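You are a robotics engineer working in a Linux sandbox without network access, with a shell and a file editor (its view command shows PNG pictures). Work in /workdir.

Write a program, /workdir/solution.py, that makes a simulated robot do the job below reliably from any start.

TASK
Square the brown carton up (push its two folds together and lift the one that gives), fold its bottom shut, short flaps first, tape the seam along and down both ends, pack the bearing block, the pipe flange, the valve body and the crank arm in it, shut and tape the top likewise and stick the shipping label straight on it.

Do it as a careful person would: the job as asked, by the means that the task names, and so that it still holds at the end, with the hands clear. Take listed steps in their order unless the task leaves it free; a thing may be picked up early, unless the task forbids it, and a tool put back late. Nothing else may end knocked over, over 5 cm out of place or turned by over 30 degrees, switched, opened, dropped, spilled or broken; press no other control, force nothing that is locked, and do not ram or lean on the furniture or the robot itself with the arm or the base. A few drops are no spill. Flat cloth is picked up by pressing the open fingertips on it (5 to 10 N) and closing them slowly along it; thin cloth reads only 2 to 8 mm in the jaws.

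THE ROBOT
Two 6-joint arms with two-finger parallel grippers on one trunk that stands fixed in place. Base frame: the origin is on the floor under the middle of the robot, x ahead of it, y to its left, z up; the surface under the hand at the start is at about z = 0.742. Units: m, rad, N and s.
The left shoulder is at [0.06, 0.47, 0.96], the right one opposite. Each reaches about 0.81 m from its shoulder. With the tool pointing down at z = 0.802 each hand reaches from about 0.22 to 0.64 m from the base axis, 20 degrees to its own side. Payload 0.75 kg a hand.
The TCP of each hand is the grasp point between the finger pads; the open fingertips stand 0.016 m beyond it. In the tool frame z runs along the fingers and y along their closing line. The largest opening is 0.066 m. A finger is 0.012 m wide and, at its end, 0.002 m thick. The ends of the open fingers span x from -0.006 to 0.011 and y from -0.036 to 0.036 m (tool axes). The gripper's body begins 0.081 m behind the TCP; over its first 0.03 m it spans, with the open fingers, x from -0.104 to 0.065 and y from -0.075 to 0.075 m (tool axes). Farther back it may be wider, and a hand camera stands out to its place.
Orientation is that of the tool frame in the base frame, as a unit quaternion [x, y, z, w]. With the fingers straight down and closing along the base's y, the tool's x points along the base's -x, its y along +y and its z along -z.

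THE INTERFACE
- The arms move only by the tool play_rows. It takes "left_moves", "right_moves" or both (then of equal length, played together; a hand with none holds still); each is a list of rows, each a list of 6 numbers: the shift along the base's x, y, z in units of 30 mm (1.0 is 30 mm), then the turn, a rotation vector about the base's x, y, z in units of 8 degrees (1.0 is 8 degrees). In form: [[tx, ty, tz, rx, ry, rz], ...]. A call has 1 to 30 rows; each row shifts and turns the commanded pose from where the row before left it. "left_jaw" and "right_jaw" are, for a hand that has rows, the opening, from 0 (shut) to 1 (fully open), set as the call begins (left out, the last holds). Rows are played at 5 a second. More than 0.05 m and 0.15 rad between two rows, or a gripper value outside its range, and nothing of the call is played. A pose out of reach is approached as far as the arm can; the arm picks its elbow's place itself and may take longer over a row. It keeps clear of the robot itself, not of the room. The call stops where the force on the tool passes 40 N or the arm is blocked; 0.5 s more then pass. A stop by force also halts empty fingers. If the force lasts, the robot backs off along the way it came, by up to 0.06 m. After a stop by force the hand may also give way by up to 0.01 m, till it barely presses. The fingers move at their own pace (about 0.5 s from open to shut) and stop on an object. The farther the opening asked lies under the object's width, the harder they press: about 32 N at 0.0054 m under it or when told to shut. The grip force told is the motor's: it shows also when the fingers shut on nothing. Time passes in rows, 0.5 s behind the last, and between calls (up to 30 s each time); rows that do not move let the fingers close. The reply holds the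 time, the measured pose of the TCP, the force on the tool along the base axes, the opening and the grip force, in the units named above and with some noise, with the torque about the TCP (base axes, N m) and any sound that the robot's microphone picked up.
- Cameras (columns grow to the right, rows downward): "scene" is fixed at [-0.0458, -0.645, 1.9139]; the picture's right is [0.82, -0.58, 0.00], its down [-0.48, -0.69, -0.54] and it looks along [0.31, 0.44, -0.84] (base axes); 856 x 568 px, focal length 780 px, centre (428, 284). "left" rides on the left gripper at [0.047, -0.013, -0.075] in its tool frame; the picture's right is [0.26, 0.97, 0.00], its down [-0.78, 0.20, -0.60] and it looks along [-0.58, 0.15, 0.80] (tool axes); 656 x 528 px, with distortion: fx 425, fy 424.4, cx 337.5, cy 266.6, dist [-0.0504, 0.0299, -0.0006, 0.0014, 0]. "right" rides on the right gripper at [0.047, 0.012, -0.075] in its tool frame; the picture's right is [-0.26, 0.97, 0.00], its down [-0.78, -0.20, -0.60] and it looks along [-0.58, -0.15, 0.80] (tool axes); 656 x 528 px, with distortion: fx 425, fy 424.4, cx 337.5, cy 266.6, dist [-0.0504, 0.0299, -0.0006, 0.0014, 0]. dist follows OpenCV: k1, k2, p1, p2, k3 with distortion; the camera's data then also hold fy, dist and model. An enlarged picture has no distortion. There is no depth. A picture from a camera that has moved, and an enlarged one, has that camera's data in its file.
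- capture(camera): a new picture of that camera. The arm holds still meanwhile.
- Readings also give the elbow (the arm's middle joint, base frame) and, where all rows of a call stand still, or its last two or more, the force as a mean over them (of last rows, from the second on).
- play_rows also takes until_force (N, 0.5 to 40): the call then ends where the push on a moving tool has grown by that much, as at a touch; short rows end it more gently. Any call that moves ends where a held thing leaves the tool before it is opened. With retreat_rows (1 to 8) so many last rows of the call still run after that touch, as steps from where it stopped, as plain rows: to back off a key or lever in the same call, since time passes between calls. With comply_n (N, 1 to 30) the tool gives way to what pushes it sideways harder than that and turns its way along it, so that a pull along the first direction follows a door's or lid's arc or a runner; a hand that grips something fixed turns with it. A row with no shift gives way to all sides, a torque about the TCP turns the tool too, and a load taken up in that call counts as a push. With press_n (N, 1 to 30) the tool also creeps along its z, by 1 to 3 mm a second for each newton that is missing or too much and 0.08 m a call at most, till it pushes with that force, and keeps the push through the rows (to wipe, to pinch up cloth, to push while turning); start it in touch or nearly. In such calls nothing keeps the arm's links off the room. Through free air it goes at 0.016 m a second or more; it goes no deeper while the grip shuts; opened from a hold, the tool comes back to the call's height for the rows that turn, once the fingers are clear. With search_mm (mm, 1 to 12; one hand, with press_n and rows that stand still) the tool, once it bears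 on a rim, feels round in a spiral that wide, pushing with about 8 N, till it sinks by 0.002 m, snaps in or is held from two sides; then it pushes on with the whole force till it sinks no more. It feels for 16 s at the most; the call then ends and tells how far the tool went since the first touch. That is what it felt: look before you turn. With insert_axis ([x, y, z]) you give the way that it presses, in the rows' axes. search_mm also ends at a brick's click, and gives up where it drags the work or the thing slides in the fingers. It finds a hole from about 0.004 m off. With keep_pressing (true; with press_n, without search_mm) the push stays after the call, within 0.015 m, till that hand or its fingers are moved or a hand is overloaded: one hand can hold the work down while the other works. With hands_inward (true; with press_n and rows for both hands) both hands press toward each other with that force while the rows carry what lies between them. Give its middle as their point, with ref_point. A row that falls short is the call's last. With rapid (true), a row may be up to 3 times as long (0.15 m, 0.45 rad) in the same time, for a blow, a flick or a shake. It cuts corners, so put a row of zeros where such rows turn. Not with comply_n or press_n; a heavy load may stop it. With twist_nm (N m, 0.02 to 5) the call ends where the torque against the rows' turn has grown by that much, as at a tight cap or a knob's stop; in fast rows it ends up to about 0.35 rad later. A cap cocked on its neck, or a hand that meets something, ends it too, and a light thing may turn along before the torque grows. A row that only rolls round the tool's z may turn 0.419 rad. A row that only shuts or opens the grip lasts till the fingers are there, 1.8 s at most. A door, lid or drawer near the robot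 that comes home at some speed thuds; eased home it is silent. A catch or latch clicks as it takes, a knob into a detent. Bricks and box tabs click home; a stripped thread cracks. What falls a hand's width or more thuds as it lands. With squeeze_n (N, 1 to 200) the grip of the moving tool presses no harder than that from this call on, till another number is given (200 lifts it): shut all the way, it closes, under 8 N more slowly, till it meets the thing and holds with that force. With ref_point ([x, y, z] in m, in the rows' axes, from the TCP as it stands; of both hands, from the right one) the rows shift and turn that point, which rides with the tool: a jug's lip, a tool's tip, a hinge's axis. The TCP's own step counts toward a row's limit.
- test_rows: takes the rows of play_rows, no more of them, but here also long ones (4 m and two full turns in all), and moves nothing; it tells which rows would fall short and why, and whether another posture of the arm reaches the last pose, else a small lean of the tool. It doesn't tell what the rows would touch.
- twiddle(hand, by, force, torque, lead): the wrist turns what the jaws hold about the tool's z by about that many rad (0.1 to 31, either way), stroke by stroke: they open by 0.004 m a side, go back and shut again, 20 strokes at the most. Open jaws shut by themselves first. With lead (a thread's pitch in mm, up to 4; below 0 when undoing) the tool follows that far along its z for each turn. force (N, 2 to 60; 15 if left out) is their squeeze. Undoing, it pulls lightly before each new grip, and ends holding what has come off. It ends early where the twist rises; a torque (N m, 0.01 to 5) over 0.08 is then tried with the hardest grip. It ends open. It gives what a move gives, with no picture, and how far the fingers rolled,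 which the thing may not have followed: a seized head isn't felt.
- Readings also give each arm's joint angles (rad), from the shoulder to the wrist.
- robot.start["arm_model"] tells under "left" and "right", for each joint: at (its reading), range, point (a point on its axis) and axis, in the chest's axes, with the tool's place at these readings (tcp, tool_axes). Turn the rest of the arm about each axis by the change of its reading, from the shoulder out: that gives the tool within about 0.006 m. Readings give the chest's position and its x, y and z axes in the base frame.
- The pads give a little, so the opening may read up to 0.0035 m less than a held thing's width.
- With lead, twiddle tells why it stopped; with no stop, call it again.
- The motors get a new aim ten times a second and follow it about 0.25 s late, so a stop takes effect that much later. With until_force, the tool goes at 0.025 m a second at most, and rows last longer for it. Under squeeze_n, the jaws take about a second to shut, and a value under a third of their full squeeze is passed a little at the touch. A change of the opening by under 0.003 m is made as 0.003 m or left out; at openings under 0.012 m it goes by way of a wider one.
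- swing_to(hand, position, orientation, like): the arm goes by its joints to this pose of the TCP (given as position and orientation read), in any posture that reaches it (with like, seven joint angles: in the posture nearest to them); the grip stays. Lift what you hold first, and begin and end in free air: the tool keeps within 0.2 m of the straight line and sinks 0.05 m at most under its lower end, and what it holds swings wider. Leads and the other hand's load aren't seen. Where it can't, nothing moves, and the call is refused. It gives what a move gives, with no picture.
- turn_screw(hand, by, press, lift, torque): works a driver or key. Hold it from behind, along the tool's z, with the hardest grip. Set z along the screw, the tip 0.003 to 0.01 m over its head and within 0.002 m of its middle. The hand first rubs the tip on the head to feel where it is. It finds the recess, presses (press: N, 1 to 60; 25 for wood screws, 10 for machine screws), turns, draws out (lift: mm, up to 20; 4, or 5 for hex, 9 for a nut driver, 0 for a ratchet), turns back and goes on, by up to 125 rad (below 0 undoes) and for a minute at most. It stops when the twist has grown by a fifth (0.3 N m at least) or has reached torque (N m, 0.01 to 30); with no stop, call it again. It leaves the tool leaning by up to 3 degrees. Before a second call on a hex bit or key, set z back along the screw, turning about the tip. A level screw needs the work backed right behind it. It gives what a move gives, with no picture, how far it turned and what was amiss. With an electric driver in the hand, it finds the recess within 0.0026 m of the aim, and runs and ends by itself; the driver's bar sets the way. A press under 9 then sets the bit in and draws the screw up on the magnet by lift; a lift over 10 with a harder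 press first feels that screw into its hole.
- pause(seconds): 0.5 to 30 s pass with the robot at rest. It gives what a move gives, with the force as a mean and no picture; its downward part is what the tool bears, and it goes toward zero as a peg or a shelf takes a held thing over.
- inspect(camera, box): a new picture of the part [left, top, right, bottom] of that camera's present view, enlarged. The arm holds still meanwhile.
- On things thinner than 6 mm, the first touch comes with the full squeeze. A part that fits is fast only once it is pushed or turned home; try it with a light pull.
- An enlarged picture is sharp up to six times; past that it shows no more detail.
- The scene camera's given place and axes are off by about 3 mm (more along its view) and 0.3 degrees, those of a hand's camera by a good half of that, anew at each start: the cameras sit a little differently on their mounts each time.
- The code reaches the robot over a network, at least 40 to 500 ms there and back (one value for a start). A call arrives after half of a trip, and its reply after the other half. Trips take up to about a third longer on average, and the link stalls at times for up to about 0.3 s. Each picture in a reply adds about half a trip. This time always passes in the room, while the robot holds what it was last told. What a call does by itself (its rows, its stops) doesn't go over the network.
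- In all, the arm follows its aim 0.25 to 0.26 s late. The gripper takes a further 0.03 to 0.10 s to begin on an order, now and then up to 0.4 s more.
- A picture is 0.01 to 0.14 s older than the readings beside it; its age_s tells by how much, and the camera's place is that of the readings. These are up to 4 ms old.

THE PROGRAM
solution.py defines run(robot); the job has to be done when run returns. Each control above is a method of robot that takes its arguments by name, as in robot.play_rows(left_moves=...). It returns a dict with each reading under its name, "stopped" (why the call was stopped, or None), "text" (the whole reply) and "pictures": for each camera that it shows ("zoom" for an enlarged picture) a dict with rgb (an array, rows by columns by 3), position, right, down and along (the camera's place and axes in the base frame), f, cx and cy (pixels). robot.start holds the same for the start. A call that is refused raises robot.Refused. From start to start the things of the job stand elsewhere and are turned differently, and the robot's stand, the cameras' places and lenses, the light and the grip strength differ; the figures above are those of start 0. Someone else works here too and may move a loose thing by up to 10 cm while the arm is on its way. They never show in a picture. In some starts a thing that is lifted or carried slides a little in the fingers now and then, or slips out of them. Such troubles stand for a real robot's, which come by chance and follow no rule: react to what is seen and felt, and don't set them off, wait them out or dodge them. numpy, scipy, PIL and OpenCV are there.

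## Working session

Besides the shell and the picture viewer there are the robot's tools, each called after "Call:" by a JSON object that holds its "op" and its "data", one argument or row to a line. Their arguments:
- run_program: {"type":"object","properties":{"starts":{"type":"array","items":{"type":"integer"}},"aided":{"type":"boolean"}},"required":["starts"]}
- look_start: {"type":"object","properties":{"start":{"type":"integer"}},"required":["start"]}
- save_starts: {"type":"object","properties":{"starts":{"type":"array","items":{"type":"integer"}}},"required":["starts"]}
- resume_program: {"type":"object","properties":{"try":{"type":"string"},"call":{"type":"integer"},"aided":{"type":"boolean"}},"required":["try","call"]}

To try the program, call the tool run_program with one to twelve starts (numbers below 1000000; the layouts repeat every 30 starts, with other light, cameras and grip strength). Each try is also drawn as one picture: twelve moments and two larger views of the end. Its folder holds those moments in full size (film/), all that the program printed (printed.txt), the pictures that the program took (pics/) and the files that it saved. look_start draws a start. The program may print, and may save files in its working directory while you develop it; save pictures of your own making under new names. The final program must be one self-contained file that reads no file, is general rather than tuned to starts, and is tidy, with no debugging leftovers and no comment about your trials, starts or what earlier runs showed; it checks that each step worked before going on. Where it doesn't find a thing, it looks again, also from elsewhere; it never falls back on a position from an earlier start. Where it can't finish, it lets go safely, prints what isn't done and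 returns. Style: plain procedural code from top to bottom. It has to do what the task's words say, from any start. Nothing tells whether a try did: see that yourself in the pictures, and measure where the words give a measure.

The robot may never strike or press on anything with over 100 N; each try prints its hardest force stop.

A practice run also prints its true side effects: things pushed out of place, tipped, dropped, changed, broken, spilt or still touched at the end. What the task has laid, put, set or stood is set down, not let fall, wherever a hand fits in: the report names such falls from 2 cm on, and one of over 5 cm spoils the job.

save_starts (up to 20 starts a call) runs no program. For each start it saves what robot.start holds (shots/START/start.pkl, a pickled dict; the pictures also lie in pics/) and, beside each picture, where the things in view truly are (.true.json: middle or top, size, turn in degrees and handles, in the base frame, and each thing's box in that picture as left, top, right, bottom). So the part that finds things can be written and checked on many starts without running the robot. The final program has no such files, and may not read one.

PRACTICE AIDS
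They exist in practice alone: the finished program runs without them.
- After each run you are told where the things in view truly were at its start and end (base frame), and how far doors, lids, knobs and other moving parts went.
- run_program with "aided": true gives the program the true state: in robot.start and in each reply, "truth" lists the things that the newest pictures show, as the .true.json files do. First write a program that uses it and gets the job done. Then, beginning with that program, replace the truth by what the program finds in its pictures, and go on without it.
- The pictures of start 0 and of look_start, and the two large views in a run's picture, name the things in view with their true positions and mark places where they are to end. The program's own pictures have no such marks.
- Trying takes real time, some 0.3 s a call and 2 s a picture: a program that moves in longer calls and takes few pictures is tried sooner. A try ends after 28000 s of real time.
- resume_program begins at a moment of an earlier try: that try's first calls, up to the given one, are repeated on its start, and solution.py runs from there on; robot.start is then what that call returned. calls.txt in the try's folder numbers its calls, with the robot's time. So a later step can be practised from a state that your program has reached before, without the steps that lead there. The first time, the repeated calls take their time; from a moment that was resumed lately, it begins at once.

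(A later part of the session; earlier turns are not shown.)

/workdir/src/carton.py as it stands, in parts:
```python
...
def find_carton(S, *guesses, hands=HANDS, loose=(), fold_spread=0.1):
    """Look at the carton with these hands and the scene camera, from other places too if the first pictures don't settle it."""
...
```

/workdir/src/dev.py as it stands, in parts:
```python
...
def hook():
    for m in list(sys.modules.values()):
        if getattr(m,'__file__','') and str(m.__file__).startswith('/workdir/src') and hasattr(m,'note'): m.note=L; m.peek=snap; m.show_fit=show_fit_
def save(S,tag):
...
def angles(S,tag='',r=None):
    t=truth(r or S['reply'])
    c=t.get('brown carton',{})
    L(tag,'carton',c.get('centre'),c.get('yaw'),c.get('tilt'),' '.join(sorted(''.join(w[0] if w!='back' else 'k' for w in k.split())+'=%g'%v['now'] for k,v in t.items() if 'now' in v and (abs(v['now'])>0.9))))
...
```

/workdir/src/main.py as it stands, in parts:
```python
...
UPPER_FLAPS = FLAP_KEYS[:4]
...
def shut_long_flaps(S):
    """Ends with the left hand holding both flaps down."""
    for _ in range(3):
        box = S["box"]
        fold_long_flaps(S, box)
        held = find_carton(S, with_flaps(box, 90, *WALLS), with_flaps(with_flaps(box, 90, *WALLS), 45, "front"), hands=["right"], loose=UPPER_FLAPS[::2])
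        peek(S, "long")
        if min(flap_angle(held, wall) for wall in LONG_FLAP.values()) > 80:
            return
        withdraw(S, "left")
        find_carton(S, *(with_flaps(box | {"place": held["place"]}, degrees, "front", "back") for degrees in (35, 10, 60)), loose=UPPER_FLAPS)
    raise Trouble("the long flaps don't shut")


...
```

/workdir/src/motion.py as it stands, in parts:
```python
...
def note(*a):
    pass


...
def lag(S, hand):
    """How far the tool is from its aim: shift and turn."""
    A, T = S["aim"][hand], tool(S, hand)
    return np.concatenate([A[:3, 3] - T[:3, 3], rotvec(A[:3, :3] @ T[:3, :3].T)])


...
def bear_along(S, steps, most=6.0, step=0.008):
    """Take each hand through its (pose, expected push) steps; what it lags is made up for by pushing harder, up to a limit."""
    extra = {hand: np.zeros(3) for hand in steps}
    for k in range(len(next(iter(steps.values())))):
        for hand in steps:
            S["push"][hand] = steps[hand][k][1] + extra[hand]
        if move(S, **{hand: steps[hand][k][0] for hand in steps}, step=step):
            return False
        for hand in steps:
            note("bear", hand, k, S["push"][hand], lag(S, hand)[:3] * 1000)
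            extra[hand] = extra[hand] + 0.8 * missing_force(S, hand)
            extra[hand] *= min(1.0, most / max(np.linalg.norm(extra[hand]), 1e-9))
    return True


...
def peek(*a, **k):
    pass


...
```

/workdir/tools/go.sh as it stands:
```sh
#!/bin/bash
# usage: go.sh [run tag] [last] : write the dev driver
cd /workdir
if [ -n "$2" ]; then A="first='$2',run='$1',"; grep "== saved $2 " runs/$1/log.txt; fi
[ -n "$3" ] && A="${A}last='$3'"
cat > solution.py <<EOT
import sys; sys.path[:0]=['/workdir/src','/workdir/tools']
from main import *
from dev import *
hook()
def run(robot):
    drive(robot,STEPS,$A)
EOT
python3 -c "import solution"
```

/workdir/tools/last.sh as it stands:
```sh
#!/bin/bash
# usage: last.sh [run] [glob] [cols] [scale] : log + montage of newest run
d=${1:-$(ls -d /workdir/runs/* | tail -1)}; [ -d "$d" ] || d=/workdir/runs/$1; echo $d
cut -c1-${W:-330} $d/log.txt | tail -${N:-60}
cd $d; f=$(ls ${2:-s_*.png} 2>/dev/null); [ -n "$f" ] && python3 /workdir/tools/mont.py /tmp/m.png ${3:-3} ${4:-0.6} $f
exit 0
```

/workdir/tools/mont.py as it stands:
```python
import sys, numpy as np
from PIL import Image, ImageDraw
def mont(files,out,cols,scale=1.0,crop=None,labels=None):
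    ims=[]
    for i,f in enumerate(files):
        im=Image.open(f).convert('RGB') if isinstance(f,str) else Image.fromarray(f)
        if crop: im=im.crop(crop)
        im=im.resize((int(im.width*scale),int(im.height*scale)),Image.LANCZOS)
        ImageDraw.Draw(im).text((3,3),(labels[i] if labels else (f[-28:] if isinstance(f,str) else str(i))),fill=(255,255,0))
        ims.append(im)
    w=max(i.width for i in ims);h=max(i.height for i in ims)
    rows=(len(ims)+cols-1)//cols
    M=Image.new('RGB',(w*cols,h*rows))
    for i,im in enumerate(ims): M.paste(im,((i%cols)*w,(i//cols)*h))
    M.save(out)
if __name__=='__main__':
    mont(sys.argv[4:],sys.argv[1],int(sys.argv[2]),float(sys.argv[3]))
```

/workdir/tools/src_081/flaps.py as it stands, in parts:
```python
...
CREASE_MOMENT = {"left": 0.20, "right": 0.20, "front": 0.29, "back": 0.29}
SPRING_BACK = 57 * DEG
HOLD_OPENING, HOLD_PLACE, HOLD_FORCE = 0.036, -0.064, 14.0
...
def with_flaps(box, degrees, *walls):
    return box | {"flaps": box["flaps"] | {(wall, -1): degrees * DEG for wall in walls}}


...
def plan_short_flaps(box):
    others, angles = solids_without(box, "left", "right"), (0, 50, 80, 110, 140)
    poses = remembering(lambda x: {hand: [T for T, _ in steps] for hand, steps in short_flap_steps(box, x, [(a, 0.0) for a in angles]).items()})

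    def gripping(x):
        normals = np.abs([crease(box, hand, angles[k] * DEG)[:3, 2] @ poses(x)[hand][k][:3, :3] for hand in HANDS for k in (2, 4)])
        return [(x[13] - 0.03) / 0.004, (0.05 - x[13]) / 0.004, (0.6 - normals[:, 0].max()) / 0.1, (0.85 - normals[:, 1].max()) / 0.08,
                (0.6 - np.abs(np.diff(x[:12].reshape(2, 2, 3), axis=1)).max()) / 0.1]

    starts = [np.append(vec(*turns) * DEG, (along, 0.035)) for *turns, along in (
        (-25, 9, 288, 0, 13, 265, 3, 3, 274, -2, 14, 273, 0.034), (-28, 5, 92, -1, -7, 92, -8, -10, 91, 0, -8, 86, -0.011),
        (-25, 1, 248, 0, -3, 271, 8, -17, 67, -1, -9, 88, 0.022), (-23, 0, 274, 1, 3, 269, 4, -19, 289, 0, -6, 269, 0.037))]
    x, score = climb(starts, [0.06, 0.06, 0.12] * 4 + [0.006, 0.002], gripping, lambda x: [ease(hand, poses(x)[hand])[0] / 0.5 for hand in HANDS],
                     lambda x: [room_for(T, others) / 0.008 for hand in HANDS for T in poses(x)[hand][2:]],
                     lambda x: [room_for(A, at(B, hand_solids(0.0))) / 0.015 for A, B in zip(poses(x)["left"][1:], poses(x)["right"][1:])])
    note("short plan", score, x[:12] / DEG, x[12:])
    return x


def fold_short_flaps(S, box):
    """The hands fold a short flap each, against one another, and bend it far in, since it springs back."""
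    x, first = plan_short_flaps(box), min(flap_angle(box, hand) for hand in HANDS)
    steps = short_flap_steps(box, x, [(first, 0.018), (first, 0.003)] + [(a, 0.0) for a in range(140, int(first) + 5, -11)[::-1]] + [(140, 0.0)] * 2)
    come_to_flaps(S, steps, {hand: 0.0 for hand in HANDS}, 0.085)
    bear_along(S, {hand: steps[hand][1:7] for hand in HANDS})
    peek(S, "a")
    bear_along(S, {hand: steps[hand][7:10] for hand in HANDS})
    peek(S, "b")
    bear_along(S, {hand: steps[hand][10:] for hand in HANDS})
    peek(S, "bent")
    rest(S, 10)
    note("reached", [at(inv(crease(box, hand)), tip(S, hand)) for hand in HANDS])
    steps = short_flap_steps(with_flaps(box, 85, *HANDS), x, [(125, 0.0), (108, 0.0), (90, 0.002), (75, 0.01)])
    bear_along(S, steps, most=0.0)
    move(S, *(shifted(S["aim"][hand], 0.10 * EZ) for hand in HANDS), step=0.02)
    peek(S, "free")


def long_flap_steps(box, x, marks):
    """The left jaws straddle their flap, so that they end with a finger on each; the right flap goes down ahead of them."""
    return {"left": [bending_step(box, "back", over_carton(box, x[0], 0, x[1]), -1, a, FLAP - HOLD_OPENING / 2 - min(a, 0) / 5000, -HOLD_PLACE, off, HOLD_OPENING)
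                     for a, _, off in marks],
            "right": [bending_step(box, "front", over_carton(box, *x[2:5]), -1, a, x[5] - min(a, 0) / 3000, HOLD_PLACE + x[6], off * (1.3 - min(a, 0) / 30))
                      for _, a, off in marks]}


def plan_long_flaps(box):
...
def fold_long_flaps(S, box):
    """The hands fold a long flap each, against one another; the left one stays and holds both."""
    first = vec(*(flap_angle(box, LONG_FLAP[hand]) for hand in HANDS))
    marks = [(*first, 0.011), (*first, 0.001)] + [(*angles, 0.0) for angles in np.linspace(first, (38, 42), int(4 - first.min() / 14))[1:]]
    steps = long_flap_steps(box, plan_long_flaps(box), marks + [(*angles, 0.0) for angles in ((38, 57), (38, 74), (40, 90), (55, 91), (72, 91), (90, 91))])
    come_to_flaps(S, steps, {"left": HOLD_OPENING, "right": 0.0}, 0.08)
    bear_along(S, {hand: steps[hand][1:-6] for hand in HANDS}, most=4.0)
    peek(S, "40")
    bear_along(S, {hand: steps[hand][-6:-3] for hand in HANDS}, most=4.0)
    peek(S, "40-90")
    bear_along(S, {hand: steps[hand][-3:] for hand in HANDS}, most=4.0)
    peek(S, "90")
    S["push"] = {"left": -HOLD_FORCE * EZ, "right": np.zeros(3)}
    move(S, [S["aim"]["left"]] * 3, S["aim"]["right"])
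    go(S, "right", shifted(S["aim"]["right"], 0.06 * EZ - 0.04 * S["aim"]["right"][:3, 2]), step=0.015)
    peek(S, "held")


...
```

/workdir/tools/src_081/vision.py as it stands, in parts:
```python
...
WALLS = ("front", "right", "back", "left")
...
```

```bash
cd /workdir; sed -n '/saved short1/,/saved long1/p' runs/083_start1/log.txt | grep "^bear" | cut -c1-140; ls runs/083_start1/*.png | xargs -n1 basename | tr '\n' ' '; N=0 tools/last.sh 083_start1 "s_0[23]*.png" 4 0.5
```

```text
bear left 0 [0.0, 0.0, 0.0] [-1.0585, 0.8608, -1.1371]
bear right 0 [0.0, 0.0, 0.0] [-0.3644, 0.1163, -1.0423]
bear left 1 [-0.7647, -0.7825, -0.4362] [-5.853, -2.0001, -1.5687]
bear right 1 [0.6556, 1.4634, -0.7082] [-1.9836, 0.348, -0.7469]
bear left 2 [-1.9588, -1.6343, -1.4632] [-7.426, -3.6242, -1.3439]
bear right 2 [0.9132, 2.5712, -1.9331] [-1.4335, 2.6244, -2.5804]
bear left 3 [-3.0713, -2.4267, -2.9067] [-13.6314, -8.7616, -1.9232]
bear right 3 [1.3033, 4.0976, -4.3578] [0.6471, 5.8432, -2.2218]
bear left 0 [-1.1912, -2.5294, -2.1844] [-16.2175, -9.4694, 0.1732]
bear right 0 [1.6966, 3.6025, -6.1318] [-0.0465, 4.5753, 1.0904]
bear left 1 [-2.8516, -3.3274, -2.1748] [24.1586, 17.3248, -1.3973]
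bear right 1 [1.2103, 3.2226, -7.2067] [1.9312, 0.478, 4.0882]
bear left 2 [-0.7292, -1.3834, -2.4778] [10.8106, 8.7106, -0.2054]
bear right 2 [0.5151, 1.3922, -6.4017] [2.6104, 2.3788, 4.1177]
bear left 0 [-1.2306, -2.6131, -4.125] [12.2047, 6.6155, 2.6832]
bear right 0 [-0.0544, -0.1156, -7.3176] [4.9782, 3.5999, 8.874]
bear left 1 [0.4998, -0.7665, -4.2216] [4.0546, 1.7806, 3.6665]
bear right 1 [0.6485, 0.7935, -5.441] [4.5031, 4.4819, 9.4608]
bear left 2 [1.5121, 0.9103, -3.5474] [-3.6512, -3.4801, 3.3729]
bear right 2 [1.1512, 1.6579, -3.941] [3.1261, 3.4304, 8.6777]
f_001.png f_002.png f_003.png f_004.png film.png s_020_above.png s_021_start.png s_022_a.png s_023_b.png s_024_bent.png s_025_free.png s_026_above.png s_027_start.png s_028_40.png s_029_40-90.png s_030_90.png s_031_held.png s_032_long.png s_033_swung.png s_034_stood.png s_035_beside.png s_036_middle.png /workdir/runs/083_start1
```

View /tmp/m.png

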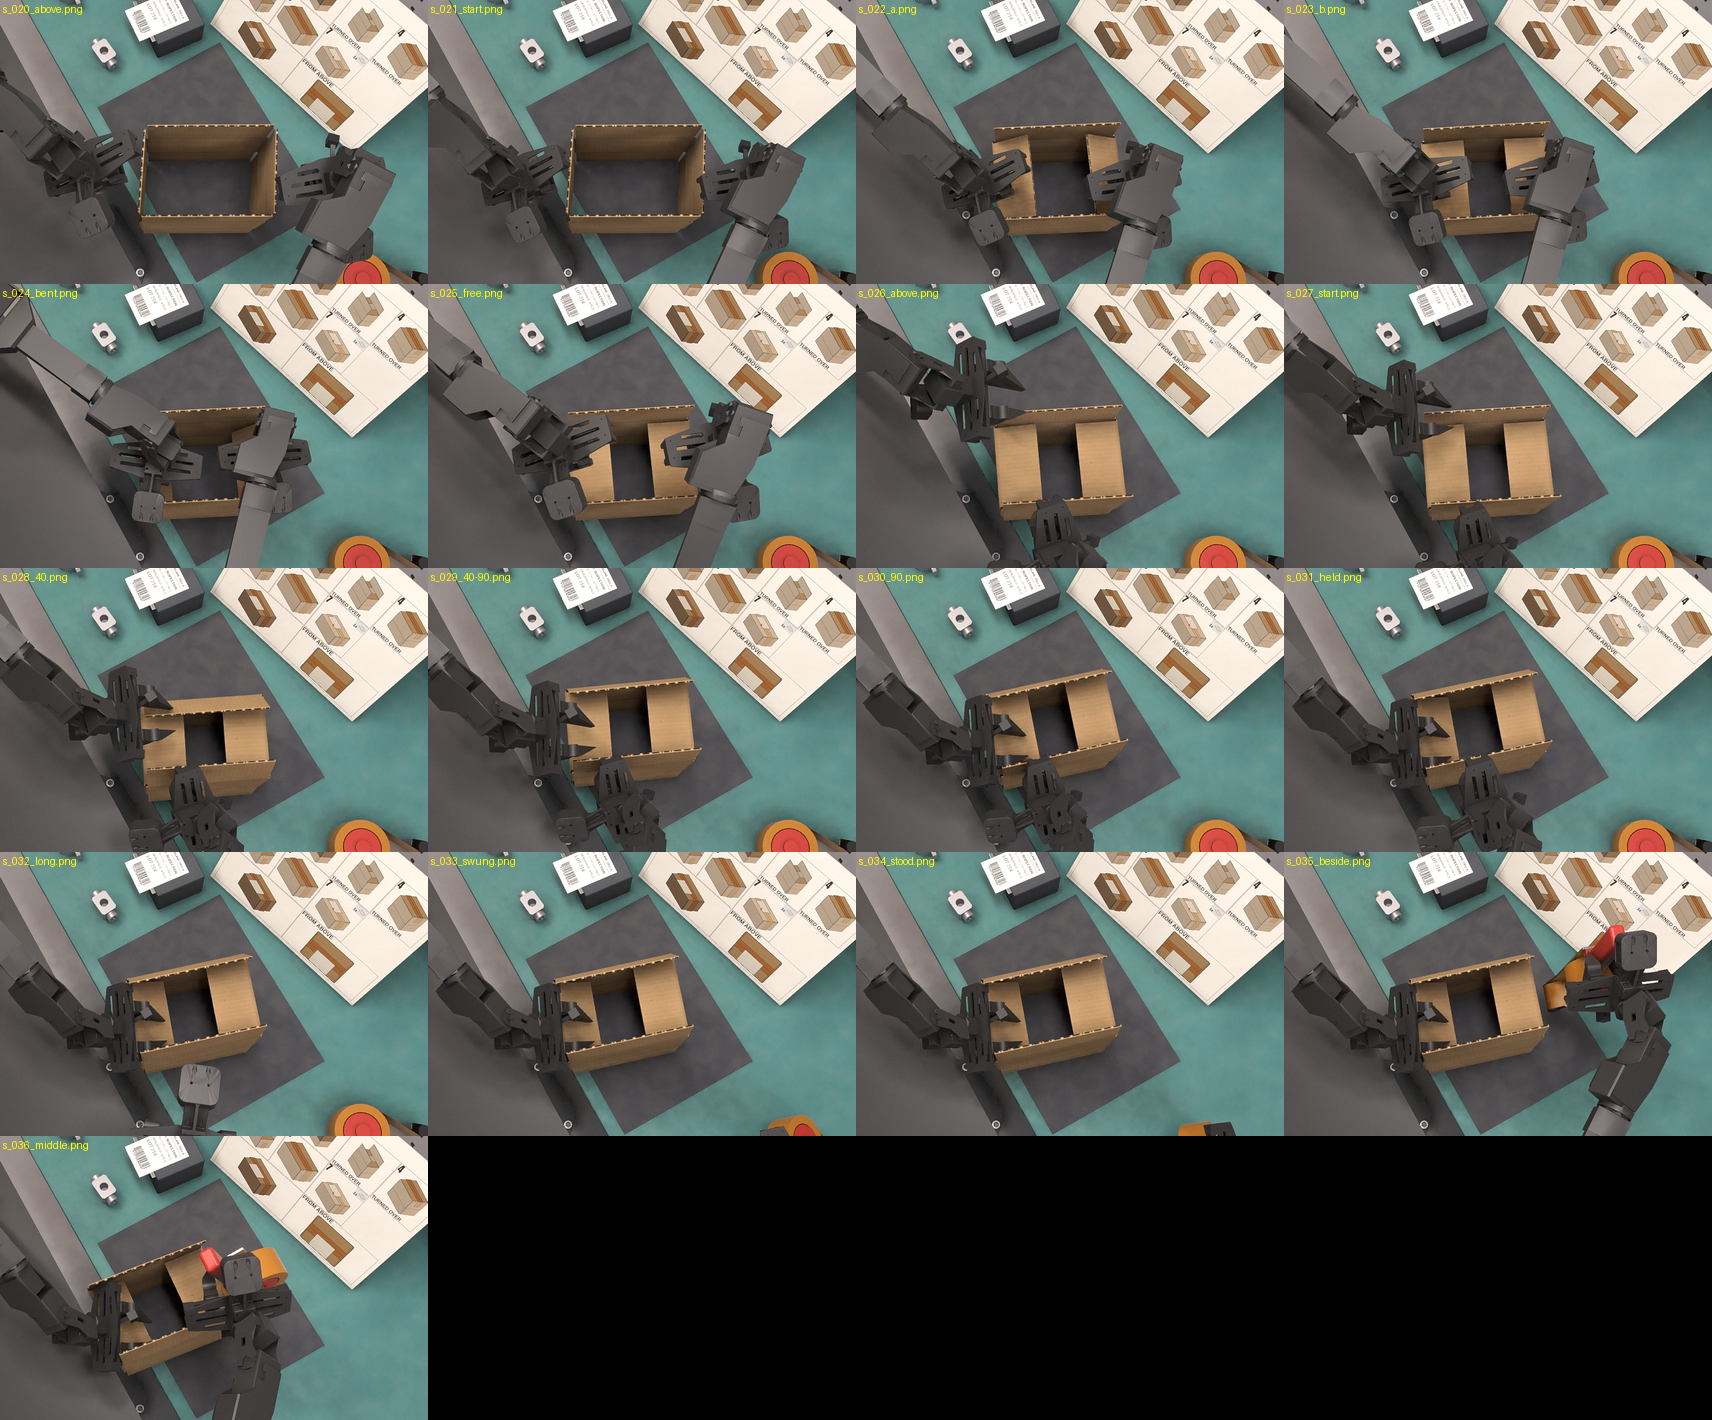

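```bash
cd /workdir
python3 - <<'EOF'
import re
p='/workdir/src/flaps.py'; s=open(p).read()
s=s.replace("SPRING_BACK = 57 * DEG","SPRING_BACK, OVERBENT = 57 * DEG, 149")
s=s.replace("(0, 50, 80, 110, 140)","(0, 50, 80, 110, OVERBENT)")
s=s.replace("range(140, int(first) + 5, -11)[::-1]] + [(140, 0.0)] * 2)","range(OVERBENT, int(first) + 5, -11)[::-1]] + [(OVERBENT, 0.0)] * 3)")
s=s.replace('''    bear_along(S, {hand: steps[hand][1:7] for hand in HANDS})
    peek(S, "a")
    bear_along(S, {hand: steps[hand][7:10] for hand in HANDS})
    peek(S, "b")
    bear_along(S, {hand: steps[hand][10:] for hand in HANDS})
''','''    bear_along(S, {hand: steps[hand][1:] for hand in HANDS})
''')
s=s.replace('''np.linspace(first, (38, 42), int(4 - first.min() / 14))[1:]]
    steps = long_flap_steps(box, plan_long_flaps(box), marks + [(*angles, 0.0) for angles in ((38, 57), (38, 74), (40, 90), (55, 91), (72, 91), (90, 91))])''',
'''np.linspace(first, (40, 32), int(6 - first.min() / 12))[1:]]
    marks += [(*angles, 0.0) for angles in ((41, 43), (41, 55), (40, 67), (40, 79), (42, 90), (55, 91), (72, 91), (90, 91))]
    steps = long_flap_steps(box, plan_long_flaps(box), marks)''')
s=s.replace('''    bear_along(S, {hand: steps[hand][1:-6] for hand in HANDS}, most=4.0)
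    peek(S, "40")
    bear_along(S, {hand: steps[hand][-6:-3] for hand in HANDS}, most=4.0)
    peek(S, "40-90")
    bear_along(S, {hand: steps[hand][-3:] for hand in HANDS}, most=4.0)
    peek(S, "90")
''','''    bear_along(S, {hand: steps[hand][1:] for hand in HANDS})
''')
open(p,'w').write(s)
p='/workdir/src/motion.py'; s=open(p).read()
s=s.replace('''        for hand in steps:
            note("bear", hand, k, S["push"][hand], lag(S, hand)[:3] * 1000)
''','''        bear_note(S, k)
        for hand in steps:
''')
s+='''

def bear_note(*a, **k):
    pass
'''
open(p,'w').write(s)
p='/workdir/src/dev.py'; s=open(p).read()
s=s.replace("m.show_fit=show_fit_","m.show_fit=show_fit_; m.bear_note=bear_note_")
s+='''def bear_note_(S,k):
    r=lambda v:' '.join('%.1f'%x for x in v)
    angles(S,'bear %d L %s | %s R %s | %s'%(k,r(S['push']['left']),r(lag(S,'left')[:3]*1000),r(S['push']['right']),r(lag(S,'right')[:3]*1000)))
'''
open(p,'w').write(s)
p='/workdir/src/main.py'; s=open(p).read()
s=s.replace('''        held = find_carton(S, with_flaps(box, 90, *WALLS), with_flaps(with_flaps(box, 90, *WALLS), 45, "front"), hands=["right"], loose=UPPER_FLAPS[::2])
''','''        guesses = [with_flaps(with_flaps(box, left, "back"), right, "front") for left, right in ((90, 90), (90, 35), (35, 90), (15, 15))]
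        held = find_carton(S, *guesses, hands=["right"], loose=UPPER_FLAPS[::2])
''')
open(p,'w').write(s)
EOF
tools/go.sh 082_start1 up long1
```

```text
== saved up call 155 t 286.2
```

Call:
{"op": "resume_program", "data": {
  "try": "082_start1",
  "call": 155,
  "aided": true
}}

```text
start 1: the program ran to its end; ended at 453 s after 104 calls; force stops 0; side effects: ct box right bottom is still touched; ct box back bottom is still touched; ct box front bottom is still touched; picture: runs/084_start1/film.png
truly, at the start (base frame, m): brown carton middle [0.473, 0.07, 0.744], turned -94.0 degrees; bearing block middle [0.339, 0.483, 0.754], turned -94.0 degrees; brown carton inside top [0.428, 0.073, 0.82], turned -94.0 degrees; pipe flange middle [0.317, -0.331, 0.756], turned 78.0 degrees; valve body middle [0.346, 0.31, 0.757], turned 95.0 degrees; crank arm middle [0.289, -0.498, 0.752], turned 91.0 degrees; shipping label middle [0.474, 0.306, 0.815], turned -95.0 degrees; brown carton back bottom flap middle [0.373, -0.073, 0.753], turned to 0.0 degrees (shut 90.0, open 0.0); brown carton back wall middle [0.462, -0.08, 0.753], turned to 178.0 degrees (shut 90.0, open 0.0); brown carton front bottom flap middle [0.384, 0.076, 0.744], turned to 0.0 degrees (shut 90.0, open 0.0); brown carton back top flap middle [0.55, -0.086, 0.753], turned to 0.0 degrees (shut 90.0, open 0.0); label feeder middle [0.5, 0.304, 0.777], turned -95.0 degrees; brown carton left bottom flap middle [0.39, 0.111, 0.75], turned to 0.0 degrees (shut 90.0, open 0.0); brown carton left wall middle [0.475, 0.105, 0.75], turned to 2.0 degrees (shut 90.0, open 0.0); brown carton front top flap middle [0.561, 0.063, 0.744], turned to 0.0 degrees (shut 90.0, open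 0.0); brown carton left top flap middle [0.56, 0.099, 0.75], turned to 0.0 degrees (shut 90.0, open 0.0)
truly, at the end (base frame, m): brown carton middle [0.406, 0.104, 0.869], turned 168.0 degrees; bearing block middle [0.339, 0.483, 0.754], turned -94.0 degrees; brown carton inside top [0.39, 0.029, 0.913], turned 168.0 degrees; pipe flange middle [0.317, -0.331, 0.756], turned 78.0 degrees; valve body middle [0.346, 0.31, 0.757], turned 95.0 degrees; crank arm middle [0.289, -0.498, 0.752], turned 91.0 degrees; shipping label middle [0.474, 0.306, 0.815], turned -95.0 degrees; brown carton right bottom flap middle [0.313, 0.043, 0.906], turned to 104.2 degrees (shut 90.0, open 0.0); brown carton right wall middle [0.277, 0.052, 0.868], turned to 87.4 degrees (shut 90.0, open 0.0); brown carton back bottom flap middle [0.368, -0.045, 0.958], turned to -0.3 degrees (shut 90.0, open 0.0); brown carton back wall middle [0.368, -0.045, 0.869], turned to 92.6 degrees (shut 90.0, open 0.0); brown carton front bottom flap middle [0.402, 0.086, 0.953], turned to 27.9 degrees (shut 90.0, open 0.0); brown carton left bottom flap middle [0.459, 0.016, 0.916], turned to 90.0 degrees (shut 90.0, open 0.0); brown carton right top flap middle [0.278, 0.052, 0.783], turned to -0.0 degrees (shut 90.0, open 0.0); brown carton back top flap middle [0.368, -0.046, 0.78], turned to -0.9 degrees (shut 90.0, open 0.0); brown carton left wall middle [0.496, 0.006, 0.869], turned to 87.4 degrees (shut 90.0, open 0.0)
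truly, parts that move: brown carton back bottom flap turns from 90 (shut) to 0 (open) degrees: 0 at the start, -0.3 to 18 on the way, -0.3 at the end; brown carton back wall turns from 90 (shut) to 0 (open) degrees: 178 at the start, 92.5 to 178 on the way, 92.6 at the end; brown carton front bottom flap turns from 90 (shut) to 0 (open) degrees: 0 at the start, -0.2 to 51.4 on the way, 27.9 at the end; brown carton back top flap turns from 90 (shut) to 0 (open) degrees: 0 at the start, -1.2 to 1.4 on the way, -0.9 at the end; brown carton left bottom flap turns from 90 (shut) to 0 (open) degrees: 0 at the start, 0 to 149.1 on the way, 90 at the end; brown carton left wall turns from 90 (shut) to 0 (open) degrees: 2 at the start, 2 to 87.5 on the way, 87.4 at the end; brown carton front top flap turns from 90 (shut) to 0 (open) degrees: 0 at the start, 0 to 1.4 on the way, 1.4 at the end; brown carton left top flap turns from 90 (shut) to 0 (open) degrees: 0 at the start, 0 to 0 on the way, -0 at the end
```

```bash
cd /workdir; cut -c1-200 runs/084_start1/log.txt | sed 's/ carton \[/ [/'
```

```text
short plan 0.3331 [-24.9196, 13.2183, 102.7737, 3.6061, -9.6482, 88.7264, 0.1914, -11.2145, 105.9261, -4.9444, -9.8894, 83.2463] [-0.0135, 0.0336]
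above [0.408, 0.005, 0.868] 151.0 90 kw=94 lw=86 rw=86
start [0.408, 0.005, 0.868] 151.0 90 kw=94 lw=86 rw=86
bear 0 L 0.0 0.0 0.0 | 0.1 1.1 -0.7 R 0.0 0.0 0.0 | -0.2 -1.2 -2.4 [0.408, 0.005, 0.868] 151.0 90 kw=94 lw=86 rw=86
bear 1 L 0.5 -0.1 -0.1 | 0.6 1.6 0.1 R -0.3 -0.1 -0.5 | -3.3 2.9 -1.0 [0.41, 0.002, 0.868] 151.0 90 kw=94.2 lbf=4.6 lw=85.8 rbf=2.4 rw=85.8
bear 2 L 1.3 -0.2 -0.4 | 1.6 0.9 -0.6 R -1.0 0.4 -0.9 | -6.0 5.7 0.3 [0.412, 0.0, 0.868] 151.0 90 kw=94.1 lbf=14.7 lw=85.9 rbf=8.6 rw=85.9
bear 3 L 2.1 -0.6 -1.3 | 3.6 0.5 -1.4 R -3.0 1.7 -1.8 | -3.7 3.1 0.5 [0.411, 0.001, 0.868] 151.0 90 kw=93.2 lbf=26.2 lw=86.8 rbf=15 rw=86.8
bear 4 L 3.4 -1.3 -3.1 | 2.1 1.5 -1.9 R -3.8 2.2 -2.7 | -3.2 3.3 0.4 [0.411, 0.001, 0.868] 151.0 90 kw=93.1 lbf=37.4 lw=86.9 rbf=28.6 rw=86.9
bear 5 L 3.8 -1.3 -4.9 | -0.0 0.3 -1.9 R -4.3 2.7 -3.8 | 3.8 -1.5 2.5 [0.412, 0.002, 0.868] 151.0 90 kw=92.8 lbf=58.4 lw=87.2 rbf=41.8 rw=87.2
bear 6 L 3.3 -1.1 -6.4 | -1.4 -0.1 -1.3 R -3.8 2.7 -5.1 | 5.2 -1.8 2.4 [0.412, 0.003, 0.868] 150.0 90 kw=92.5 lbf=69.1 lw=87.5 rbf=55.2 rw=87.5
bear 7 L 2.6 -0.7 -8.1 | -2.4 -0.6 -0.2 R -2.1 2.2 -5.0 | 3.7 -1.8 0.0 [0.412, 0.004, 0.868] 150.0 90 kw=92.7 lbf=73.8 lw=87.3 rbf=69.9 rw=87.3
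bear 8 L 1.2 0.0 -8.3 | -2.5 -1.3 -0.5 R -0.6 1.6 -5.3 | 2.5 -1.9 -0.8 [0.413, 0.004, 0.868] 150.0 90 kw=92.6 lbf=81.7 lw=87.4 rbf=79.3 rw=87.4
bear 9 L -0.1 0.6 -8.4 | -2.5 -2.3 -1.3 R 0.7 0.9 -6.5 | 2.2 -2.1 -1.0 [0.413, 0.005, 0.868] 150.0 90 kw=92.6 lbf=90.2 lw=87.4 rbf=88 rw=87.4
bear 10 L -1.3 0.8 -8.5 | -2.6 -2.1 0.8 R 2.0 0.1 -6.4 | 1.6 -1.7 -0.6 [0.413, 0.005, 0.868] 150.0 90 kw=92.5 lbf=98.8 lw=87.5 rbf=103.4 rw=87.5
bear 11 L -2.5 1.2 -7.8 | -2.4 -1.8 -0.3 R 3.1 -0.7 -6.0 | 1.1 -1.1 -1.4 [0.413, 0.004, 0.868] 150.0 90 kw=92.5 lbf=107 lw=87.5 rbf=112.4 rw=87.5
bear 12 L -3.4 1.4 -7.0 | -0.8 -1.5 1.4 R 4.1 -1.2 -5.6 | 0.7 0.3 0.7 [0.412, 0.003, 0.868] 150.0 90 kw=92.5 lbf=119.7 lw=87.5 rbf=127.8 rw=87.5
bear 13 L -4.1 1.5 -5.8 | 1.6 -0.7 1.3 R 4.9 -1.6 -4.5 | -0.1 1.7 -1.3 [0.412, 0.002, 0.868] 150.0 90 kw=92.6 lbf=128.3 lw=87.4 rbf=141.6 rw=87.4
bear 14 L -4.4 1.6 -4.5 | 4.6 0.1 2.4 R 5.6 -1.6 -3.9 | -5.5 5.7 -1.1 [0.414, -0.001, 0.868] 150.0 90 kw=94 lbf=145.1 lw=86 rbf=160.9 rw=86
bear 15 L -3.8 1.3 -4.0 | 4.9 -0.4 2.8 R 5.1 -1.0 -4.2 | -6.4 6.0 -0.6 [0.414, -0.001, 0.868] 150.0 90 kw=94.1 lbf=147.1 lw=85.9 rbf=162 rw=85.9
bear 16 L -3.1 0.9 -3.4 | 4.5 0.7 2.9 R 4.4 -0.4 -4.3 | -6.6 6.2 -0.5 [0.414, -0.001, 0.868] 150.0 90 kw=94.1 lbf=147.5 lw=85.9 rbf=161.2 rw=85.9
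bear 17 L -2.6 0.8 -2.7 | 4.3 1.4 3.3 R 3.7 0.1 -4.4 | -6.6 6.2 -0.3 [0.414, -0.001, 0.868] 150.0 90 kw=94.1 lbf=147.9 lw=85.9 rbf=160.2 rw=85.9
bent [0.414, -0.001, 0.868] 150.0 90 kw=94.1 lbf=147.9 lw=85.9 rbf=160.1 rw=85.9
reached [[-0.01, 0.03, 0.018], [0.0117, 0.0277, 0.0121]]
bear 0 L -2.1 1.4 -3.6 | 5.2 -1.2 4.7 R 2.2 -1.4 -3.6 | -6.4 6.9 4.4 [0.412, 0.0, 0.868] 150.0 90 kw=93.5 lbf=133.8 lw=86.5 rbf=136.9 rw=86.5
bear 1 L -0.7 0.4 -2.5 | 2.6 0.0 3.5 R 0.7 -0.4 -2.5 | -4.4 5.6 2.7 [0.411, 0.001, 0.868] 149.0 90 kw=92.8 lbf=113 lw=87.2 rbf=114.1 rw=87.2
bear 2 L 0.0 0.0 -0.6 | -1.3 1.3 -0.6 R -0.0 0.0 -0.5 | -3.1 -0.1 -0.7 [0.411, 0.001, 0.868] 149.0 90 kw=92.6 lbf=96.4 lw=87.4 rbf=97.7 rw=87.4
bear 3 L 0.0 0.0 -0.0 | -2.7 1.8 -2.7 R -0.0 0.0 -0.0 | -0.8 -1.5 -1.7 [0.411, 0.001, 0.868] 149.0 90 kw=92.6 lbf=96.4 lw=87.4 rbf=97.7 rw=87.4
free [0.411, 0.001, 0.868] 149.0 90 kw=92.6 lbf=96.4 lw=87.4 rbf=97.7 rw=87.4
carton fit bottom up [0.3682, -0.0659] [59.5, 87.5, 1.8, 89.7, 0.1, 75.3] 0.86
== saved short1 call 194 t 350.2
cpu 6.0
long plan 0.8824 [-45.0, 0.0, 16.8135, -41.1313, 183.3929] [0.04, 0.0063]
above [0.411, 0.001, 0.868] 149.0 90 ktf=1.1 kw=92.6 lbf=96.4 lw=87.4 rbf=97.7 rw=87.4
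start [0.411, 0.001, 0.868] 149.0 90 ktf=1.1 kw=92.6 lbf=96.4 rbf=97.7 rw=87.4
bear 0 L 0.0 0.0 0.0 | -2.0 -1.4 0.9 R 0.0 0.0 0.0 | 0.1 -1.2 0.7 [0.411, 0.001, 0.868] 149.0 90 ktf=1.1 kw=92.6 lbf=96.4 lw=87.4 rbf=97.7 rw=87.4
bear 1 L -0.7 -0.9 0.0 | -4.7 -3.5 1.1 R 0.4 0.3 0.1 | 0.4 0.9 0.8 [0.413, 0.001, 0.868] 149.0 90 fbf=4.7 kbf=3 ktf=1.1 kw=92.6 lbf=94.3 lw=87.4 rbf=97 rw=87.4
bear 2 L -1.6 -1.9 -0.3 | -6.3 -4.7 0.1 R 0.9 1.4 -0.2 | 0.5 2.1 0.5 [0.413, 0.001, 0.868] 149.0 90 fbf=12.3 kbf=9 ktf=1 kw=92.6 lbf=94.3 lw=87.4 rbf=97 rw=87.4
bear 3 L -2.5 -3.0 -1.1 | -4.8 -4.2 0.8 R 1.5 2.7 -0.8 | -0.3 1.3 -0.3 [0.414, 0.005, 0.868] 149.0 90 fbf=26.4 kbf=14.2 kw=92.6 lbf=94.3 lw=87.4 rbf=97 rw=87.4
bear 4 L -3.1 -3.9 -2.0 | -1.3 -1.8 2.0 R 1.9 3.6 -1.8 | 1.0 0.8 0.6 [0.415, 0.009, 0.868] 150.0 90 fbf=43.4 kbf=18 ktf=-1.1 kw=92.6 lbf=94.3 lw=87.4 rbf=97 rw=87.4
bear 5 L -3.2 -4.1 -1.7 | 29.4 18.5 -0.4 R 2.4 4.4 -3.2 | -3.0 -1.1 -0.3 [0.423, 0.028, 0.868] 151.0 90 fbf=22.5 kbf=4.5 ktf=-1 kw=92.6 lbf=93.7 lw=87.4 rbf=96.8 rw=87.4
bear 6 L -0.3 -2.5 -1.6 | 11.8 10.2 -1.2 R 2.1 4.2 -5.7 | -0.5 0.3 5.0 [0.425, 0.031, 0.868] 150.0 90 fbf=22.5 kbf=4.7 ktf=-1.1 kw=92.6 lbf=90.4 lw=87.4 rbf=96.8 rw=87.4
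bear 7 L 0.5 -1.1 -1.5 | 1.8 4.1 -0.2 R 1.2 2.9 -5.5 | 1.3 1.4 5.5 [0.427, 0.032, 0.868] 149.0 90 fbf=22.5 kbf=4.7 ktf=-1.1 kw=92.5 lbf=90.3 lw=87.5 rbf=96.7 rw=87.5
bear 8 L 0.3 -0.2 -1.4 | 0.5 2.7 0.2 R 0.5 1.7 -4.6 | 1.8 0.9 4.1 [0.429, 0.035, 0.868] 149.0 90 fbf=22.5 kbf=4.7 ktf=-1.2 kw=92.5 lbf=90.3 lw=87.5 rbf=96.7 rw=87.5
bear 9 L 0.1 0.5 -1.4 | -0.1 -0.2 1.1 R -0.0 0.6 -3.7 | 2.6 2.2 4.9 [0.43, 0.035, 0.868] 148.0 90 fbf=22.5 kbf=4.7 ktf=-1.2 kw=92.5 lbf=90.3 lw=87.5 rbf=96.7 rw=87.5
bear 10 L 0.1 0.5 -2.7 | -1.9 -4.0 5.5 R 0.3 1.2 -2.7 | 3.3 1.3 4.3 [0.43, 0.035, 0.868] 148.0 90 fbf=22.5 kbf=4.7 ktf=-1.2 kw=92.5 lbf=90.3 lw=87.5 rbf=96.7 rw=87.5
bear 11 L 0.7 1.0 -2.4 | -8.9 -7.8 4.1 R 0.8 1.6 -1.9 | 2.4 1.7 5.0 [0.43, 0.036, 0.868] 148.0 90 fbf=22.5 kbf=3.6 ktf=-1.2 kw=92.5 lbf=90.3 lw=87.5 rbf=96.7 rw=87.5
bear 12 L 0.9 1.4 -1.9 | -12.9 -8.8 2.5 R 0.9 1.7 -1.9 | 2.4 1.9 5.3 [0.43, 0.036, 0.868] 149.0 90 fbf=22.5 kbf=2.6 ktf=-1.1 kw=92.5 lbf=90.3 lw=87.5 rbf=96.7 rw=87.5
held [0.418, 0.04, 0.878] 152.0 92 fbf=22.5 kbf=3 kw=92.6 lbf=90.2 lw=87.4 rbf=96.7 rw=87.4
carton fit bottom up [0.3779, -0.0293] [62.4, 87.9, 90.0, 80.3] 0.49
carton fit bottom up [0.3551, -0.0646] [61.8, 86.6, 33.5, 86.3] 0.15
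carton fit bottom up [0.3717, -0.0382] [59.1, 90.4, 90.0, 37.3] 0.13
carton fit bottom up [0.3769, -0.0294] [62.6, 87.9, -0.7, 17.3] 0.6
carton fit bottom up [0.3781, -0.0293] [62.5, 87.9, 90.0, 81.5] 0.49
carton fit bottom up [0.3781, -0.0294] [62.5, 87.8, 37.9, 83.1] 0.44
carton fit bottom up [0.3774, -0.0295] [62.6, 88.0, 90.0, 17.4] 0.57
carton fit bottom up [0.3756, -0.0314] [62.6, 87.0, 5.8, 15.4] 0.57
carton fit bottom up [0.3606, -0.0557] [61.0, 87.1, 90.0, 83.3] 0.2
carton fit bottom up [0.3548, -0.065] [61.7, 86.4, 33.3, 82.5] 0.22
carton fit bottom up [0.3489, -0.0744] [60.6, 88.1, 90.0, 34.9] 0.12
carton fit bottom up [0.375, -0.0319] [62.6, 86.0, 1.9, 15.0] 0.5
carton fit bottom up [0.3794, -0.0256] [59.7, 89.8, 90.0, 81.3] 0.46
carton fit bottom up [0.3791, -0.0253] [59.7, 89.5, 47.4, 91.3] 0.41
carton fit bottom up [0.379, -0.0253] [59.5, 90.2, 90.0, 39.8] 0.39
carton fit bottom up [0.3767, -0.0293] [62.5, 86.1, 0.4, 17.6] 0.55
carton fit bottom up [0.3774, -0.0297] [62.3, 87.4, 90.0, 82.7] 0.43
carton fit bottom up [0.3772, -0.0295] [62.3, 87.2, 34.9, 83.8] 0.39
carton fit bottom up [0.3774, -0.0302] [62.5, 87.1, 90.0, 43.5] 0.46
carton fit bottom up [0.3767, -0.0298] [62.5, 86.4, 15.9, 18.9] 0.57
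carton fit bottom up [0.3773, -0.0294] [62.3, 87.3, 90.0, 84.3] 0.41
carton fit bottom up [0.3773, -0.0294] [62.2, 86.9, 35.1, 83.9] 0.41
carton fit bottom up [0.3769, -0.0299] [62.5, 86.7, 90.0, 19.4] 0.55
carton fit bottom up [0.3767, -0.0298] [62.5, 86.4, 16.2, 18.9] 0.57
long [0.417, 0.038, 0.879] 151.0 92 fbf=22.4 kbf=3 ktf=1.3 kw=92.6 lbf=90.2 lw=87.4 rbf=96.6 rw=87.4
carton fit bottom up [0.3759, -0.0291] [65.2, 87.7, 37.7, 89.3, 24.8, 75.0] 0.78
carton fit bottom up [0.3759, -0.0291] [65.2, 87.7, 4.3, 88.8, 24.4, 75.0] 0.9
long plan 0.8867 [-45.0, 0.0, 16.8135, -41.1313, 183.0599] [0.04, 0.0063]
above [0.413, 0.042, 0.868] 155.0 90 fbf=22.4 kbf=2.7 ktf=1.4 kw=92.6 lbf=90.1 lw=87.4 rbf=96.5 rw=87.4
start [0.413, 0.042, 0.868] 155.0 90 fbf=22.4 kbf=2.7 ktf=1.4 kw=92.6 lbf=90.1 lw=87.4 rbf=96.5 rw=87.4
bear 0 L 0.0 0.0 0.0 | -2.3 -2.0 0.7 R 0.0 0.0 0.0 | -1.3 0.2 1.8 [0.413, 0.042, 0.868] 155.0 90 fbf=22.4 kbf=2.7 ktf=1.4 kw=92.6 lbf=90.1 lw=87.4 rbf=96.5 rw=87.4
bear 1 L -0.3 -0.5 -0.0 | -2.9 -2.3 0.5 R 0.1 0.6 0.3 | -0.8 0.8 1.0 [0.413, 0.042, 0.868] 154.0 90 fbf=25.9 kbf=5.6 ktf=1.2 kw=92.6 lbf=90.1 lw=87.4 rbf=96.5 rw=87.4
bear 2 L -0.7 -1.1 -0.2 | -3.4 -3.1 0.9 R 0.3 1.4 0.2 | -0.2 0.4 0.4 [0.415, 0.045, 0.868] 154.0 90 fbf=32.1 kbf=8.6 kw=92.6 lbf=90.1 lw=87.4 rbf=96.5 rw=87.4
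bear 3 L -1.2 -1.7 -0.3 | -3.0 -2.8 0.2 R 0.6 2.0 -0.3 | 0.5 0.8 0.6 [0.416, 0.048, 0.868] 154.0 90 fbf=38.3 kbf=10.7 kw=92.6 lbf=90.1 lw=87.4 rbf=96.5 rw=87.4
bear 4 L -1.5 -2.3 -0.5 | -2.5 -2.7 -0.1 R 1.0 2.8 -0.9 | 0.3 0.4 0.7 [0.418, 0.052, 0.868] 154.0 90 fbf=45.2 kbf=12.3 kw=92.6 lbf=90.1 lw=87.4 rbf=96.5 rw=87.4
bear 5 L -1.6 -2.8 -0.7 | -1.0 -0.1 -1.1 R 1.2 3.4 -2.2 | 0.2 0.8 2.2 [0.42, 0.061, 0.868] 156.0 90 fbf=51.4 kbf=11.7 kw=92.6 lbf=90.1 lw=87.4 rbf=96.5 rw=87.4
bear 6 L -1.8 -2.7 -0.9 | 15.5 11.3 -0.0 R 1.5 4.0 -4.3 | 1.2 -1.2 3.8 [0.425, 0.071, 0.868] 155.0 90 fbf=23.9 kbf=5 kw=92.6 lbf=90.1 lw=87.4 rbf=96.4 rw=87.4
bear 7 L -0.2 -1.5 -0.8 | 7.6 7.2 0.5 R 1.0 2.6 -4.8 | 1.6 -0.6 4.1 [0.427, 0.074, 0.868] 154.0 90 fbf=23.9 kbf=5 ktf=-1 kw=92.6 lbf=90.1 lw=87.4 rbf=96.4 rw=87.4
bear 8 L 0.3 -0.5 -0.5 | 1.9 1.8 1.3 R 0.4 0.8 -4.1 | 3.4 0.4 5.6 [0.428, 0.075, 0.868] 154.0 90 fbf=23.9 kbf=5 ktf=-1.1 kw=92.5 lbf=90 lw=87.5 rbf=96.4 rw=87.5
bear 9 L 0.4 -0.3 -0.3 | 0.7 0.0 0.3 R 0.1 -0.5 -2.9 | 3.0 0.3 3.1 [0.43, 0.077, 0.868] 153.0 90 fbf=23.9 kbf=5 ktf=-1.2 kw=92.5 lbf=90 lw=87.5 rbf=96.4 rw=87.5
bear 10 L 0.4 -0.7 -1.5 | -1.4 -2.5 2.5 R 0.4 -0.4 -2.3 | 2.6 0.8 4.7 [0.43, 0.077, 0.868] 153.0 90 fbf=23.9 kbf=4.3 kw=92.5 lbf=90 lw=87.5 rbf=96.4 rw=87.5
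bear 11 L 0.5 -0.8 -2.8 | -2.4 -0.7 -0.6 R 0.6 -0.3 -1.5 | 1.0 1.8 5.2 [0.431, 0.079, 0.869] 157.0 90 fbf=23.9 kw=92.6 lbf=90 lw=87.4 rbf=96.4 rw=87.4
bear 12 L 0.7 0.4 -3.8 | -1.7 -5.0 6.1 R 0.6 0.0 -1.5 | 0.0 2.3 5.5 [0.406, 0.102, 0.868] 169.0 90 fbf=23.9 kbf=2.2 kw=92.6 lbf=90 lw=87.4 rbf=96.3 rw=87.4
held [0.406, 0.103, 0.868] 168.0 90 fbf=27 kw=92.6 lbf=90 lw=87.4 rbf=103.2 rw=87.4
carton fit bottom up [0.3701, -0.0338] [73.5, 92.2, 89.9, 90.0] 0.16
carton fit bottom up [0.3747, -0.0155] [78.3, 87.6, 36.8, 90.0] 0.22
carton fit bottom up [0.37, -0.0316] [71.6, 93.4, 90.0, 46.7] 0.2
carton fit bottom up [0.373, -0.0212] [73.7, 91.9, 11.0, -0.5] 0.24
carton fit bottom up [0.3858, 0.027] [78.6, 87.6, 90.0, 84.7] 0.73
long [0.406, 0.104, 0.868] 168.0 90 fbf=27.9 kw=92.6 lbf=90 lw=87.4 rbf=104.1 rw=87.4
== saved long1 call 259 t 451.2
cpu 4.9
```

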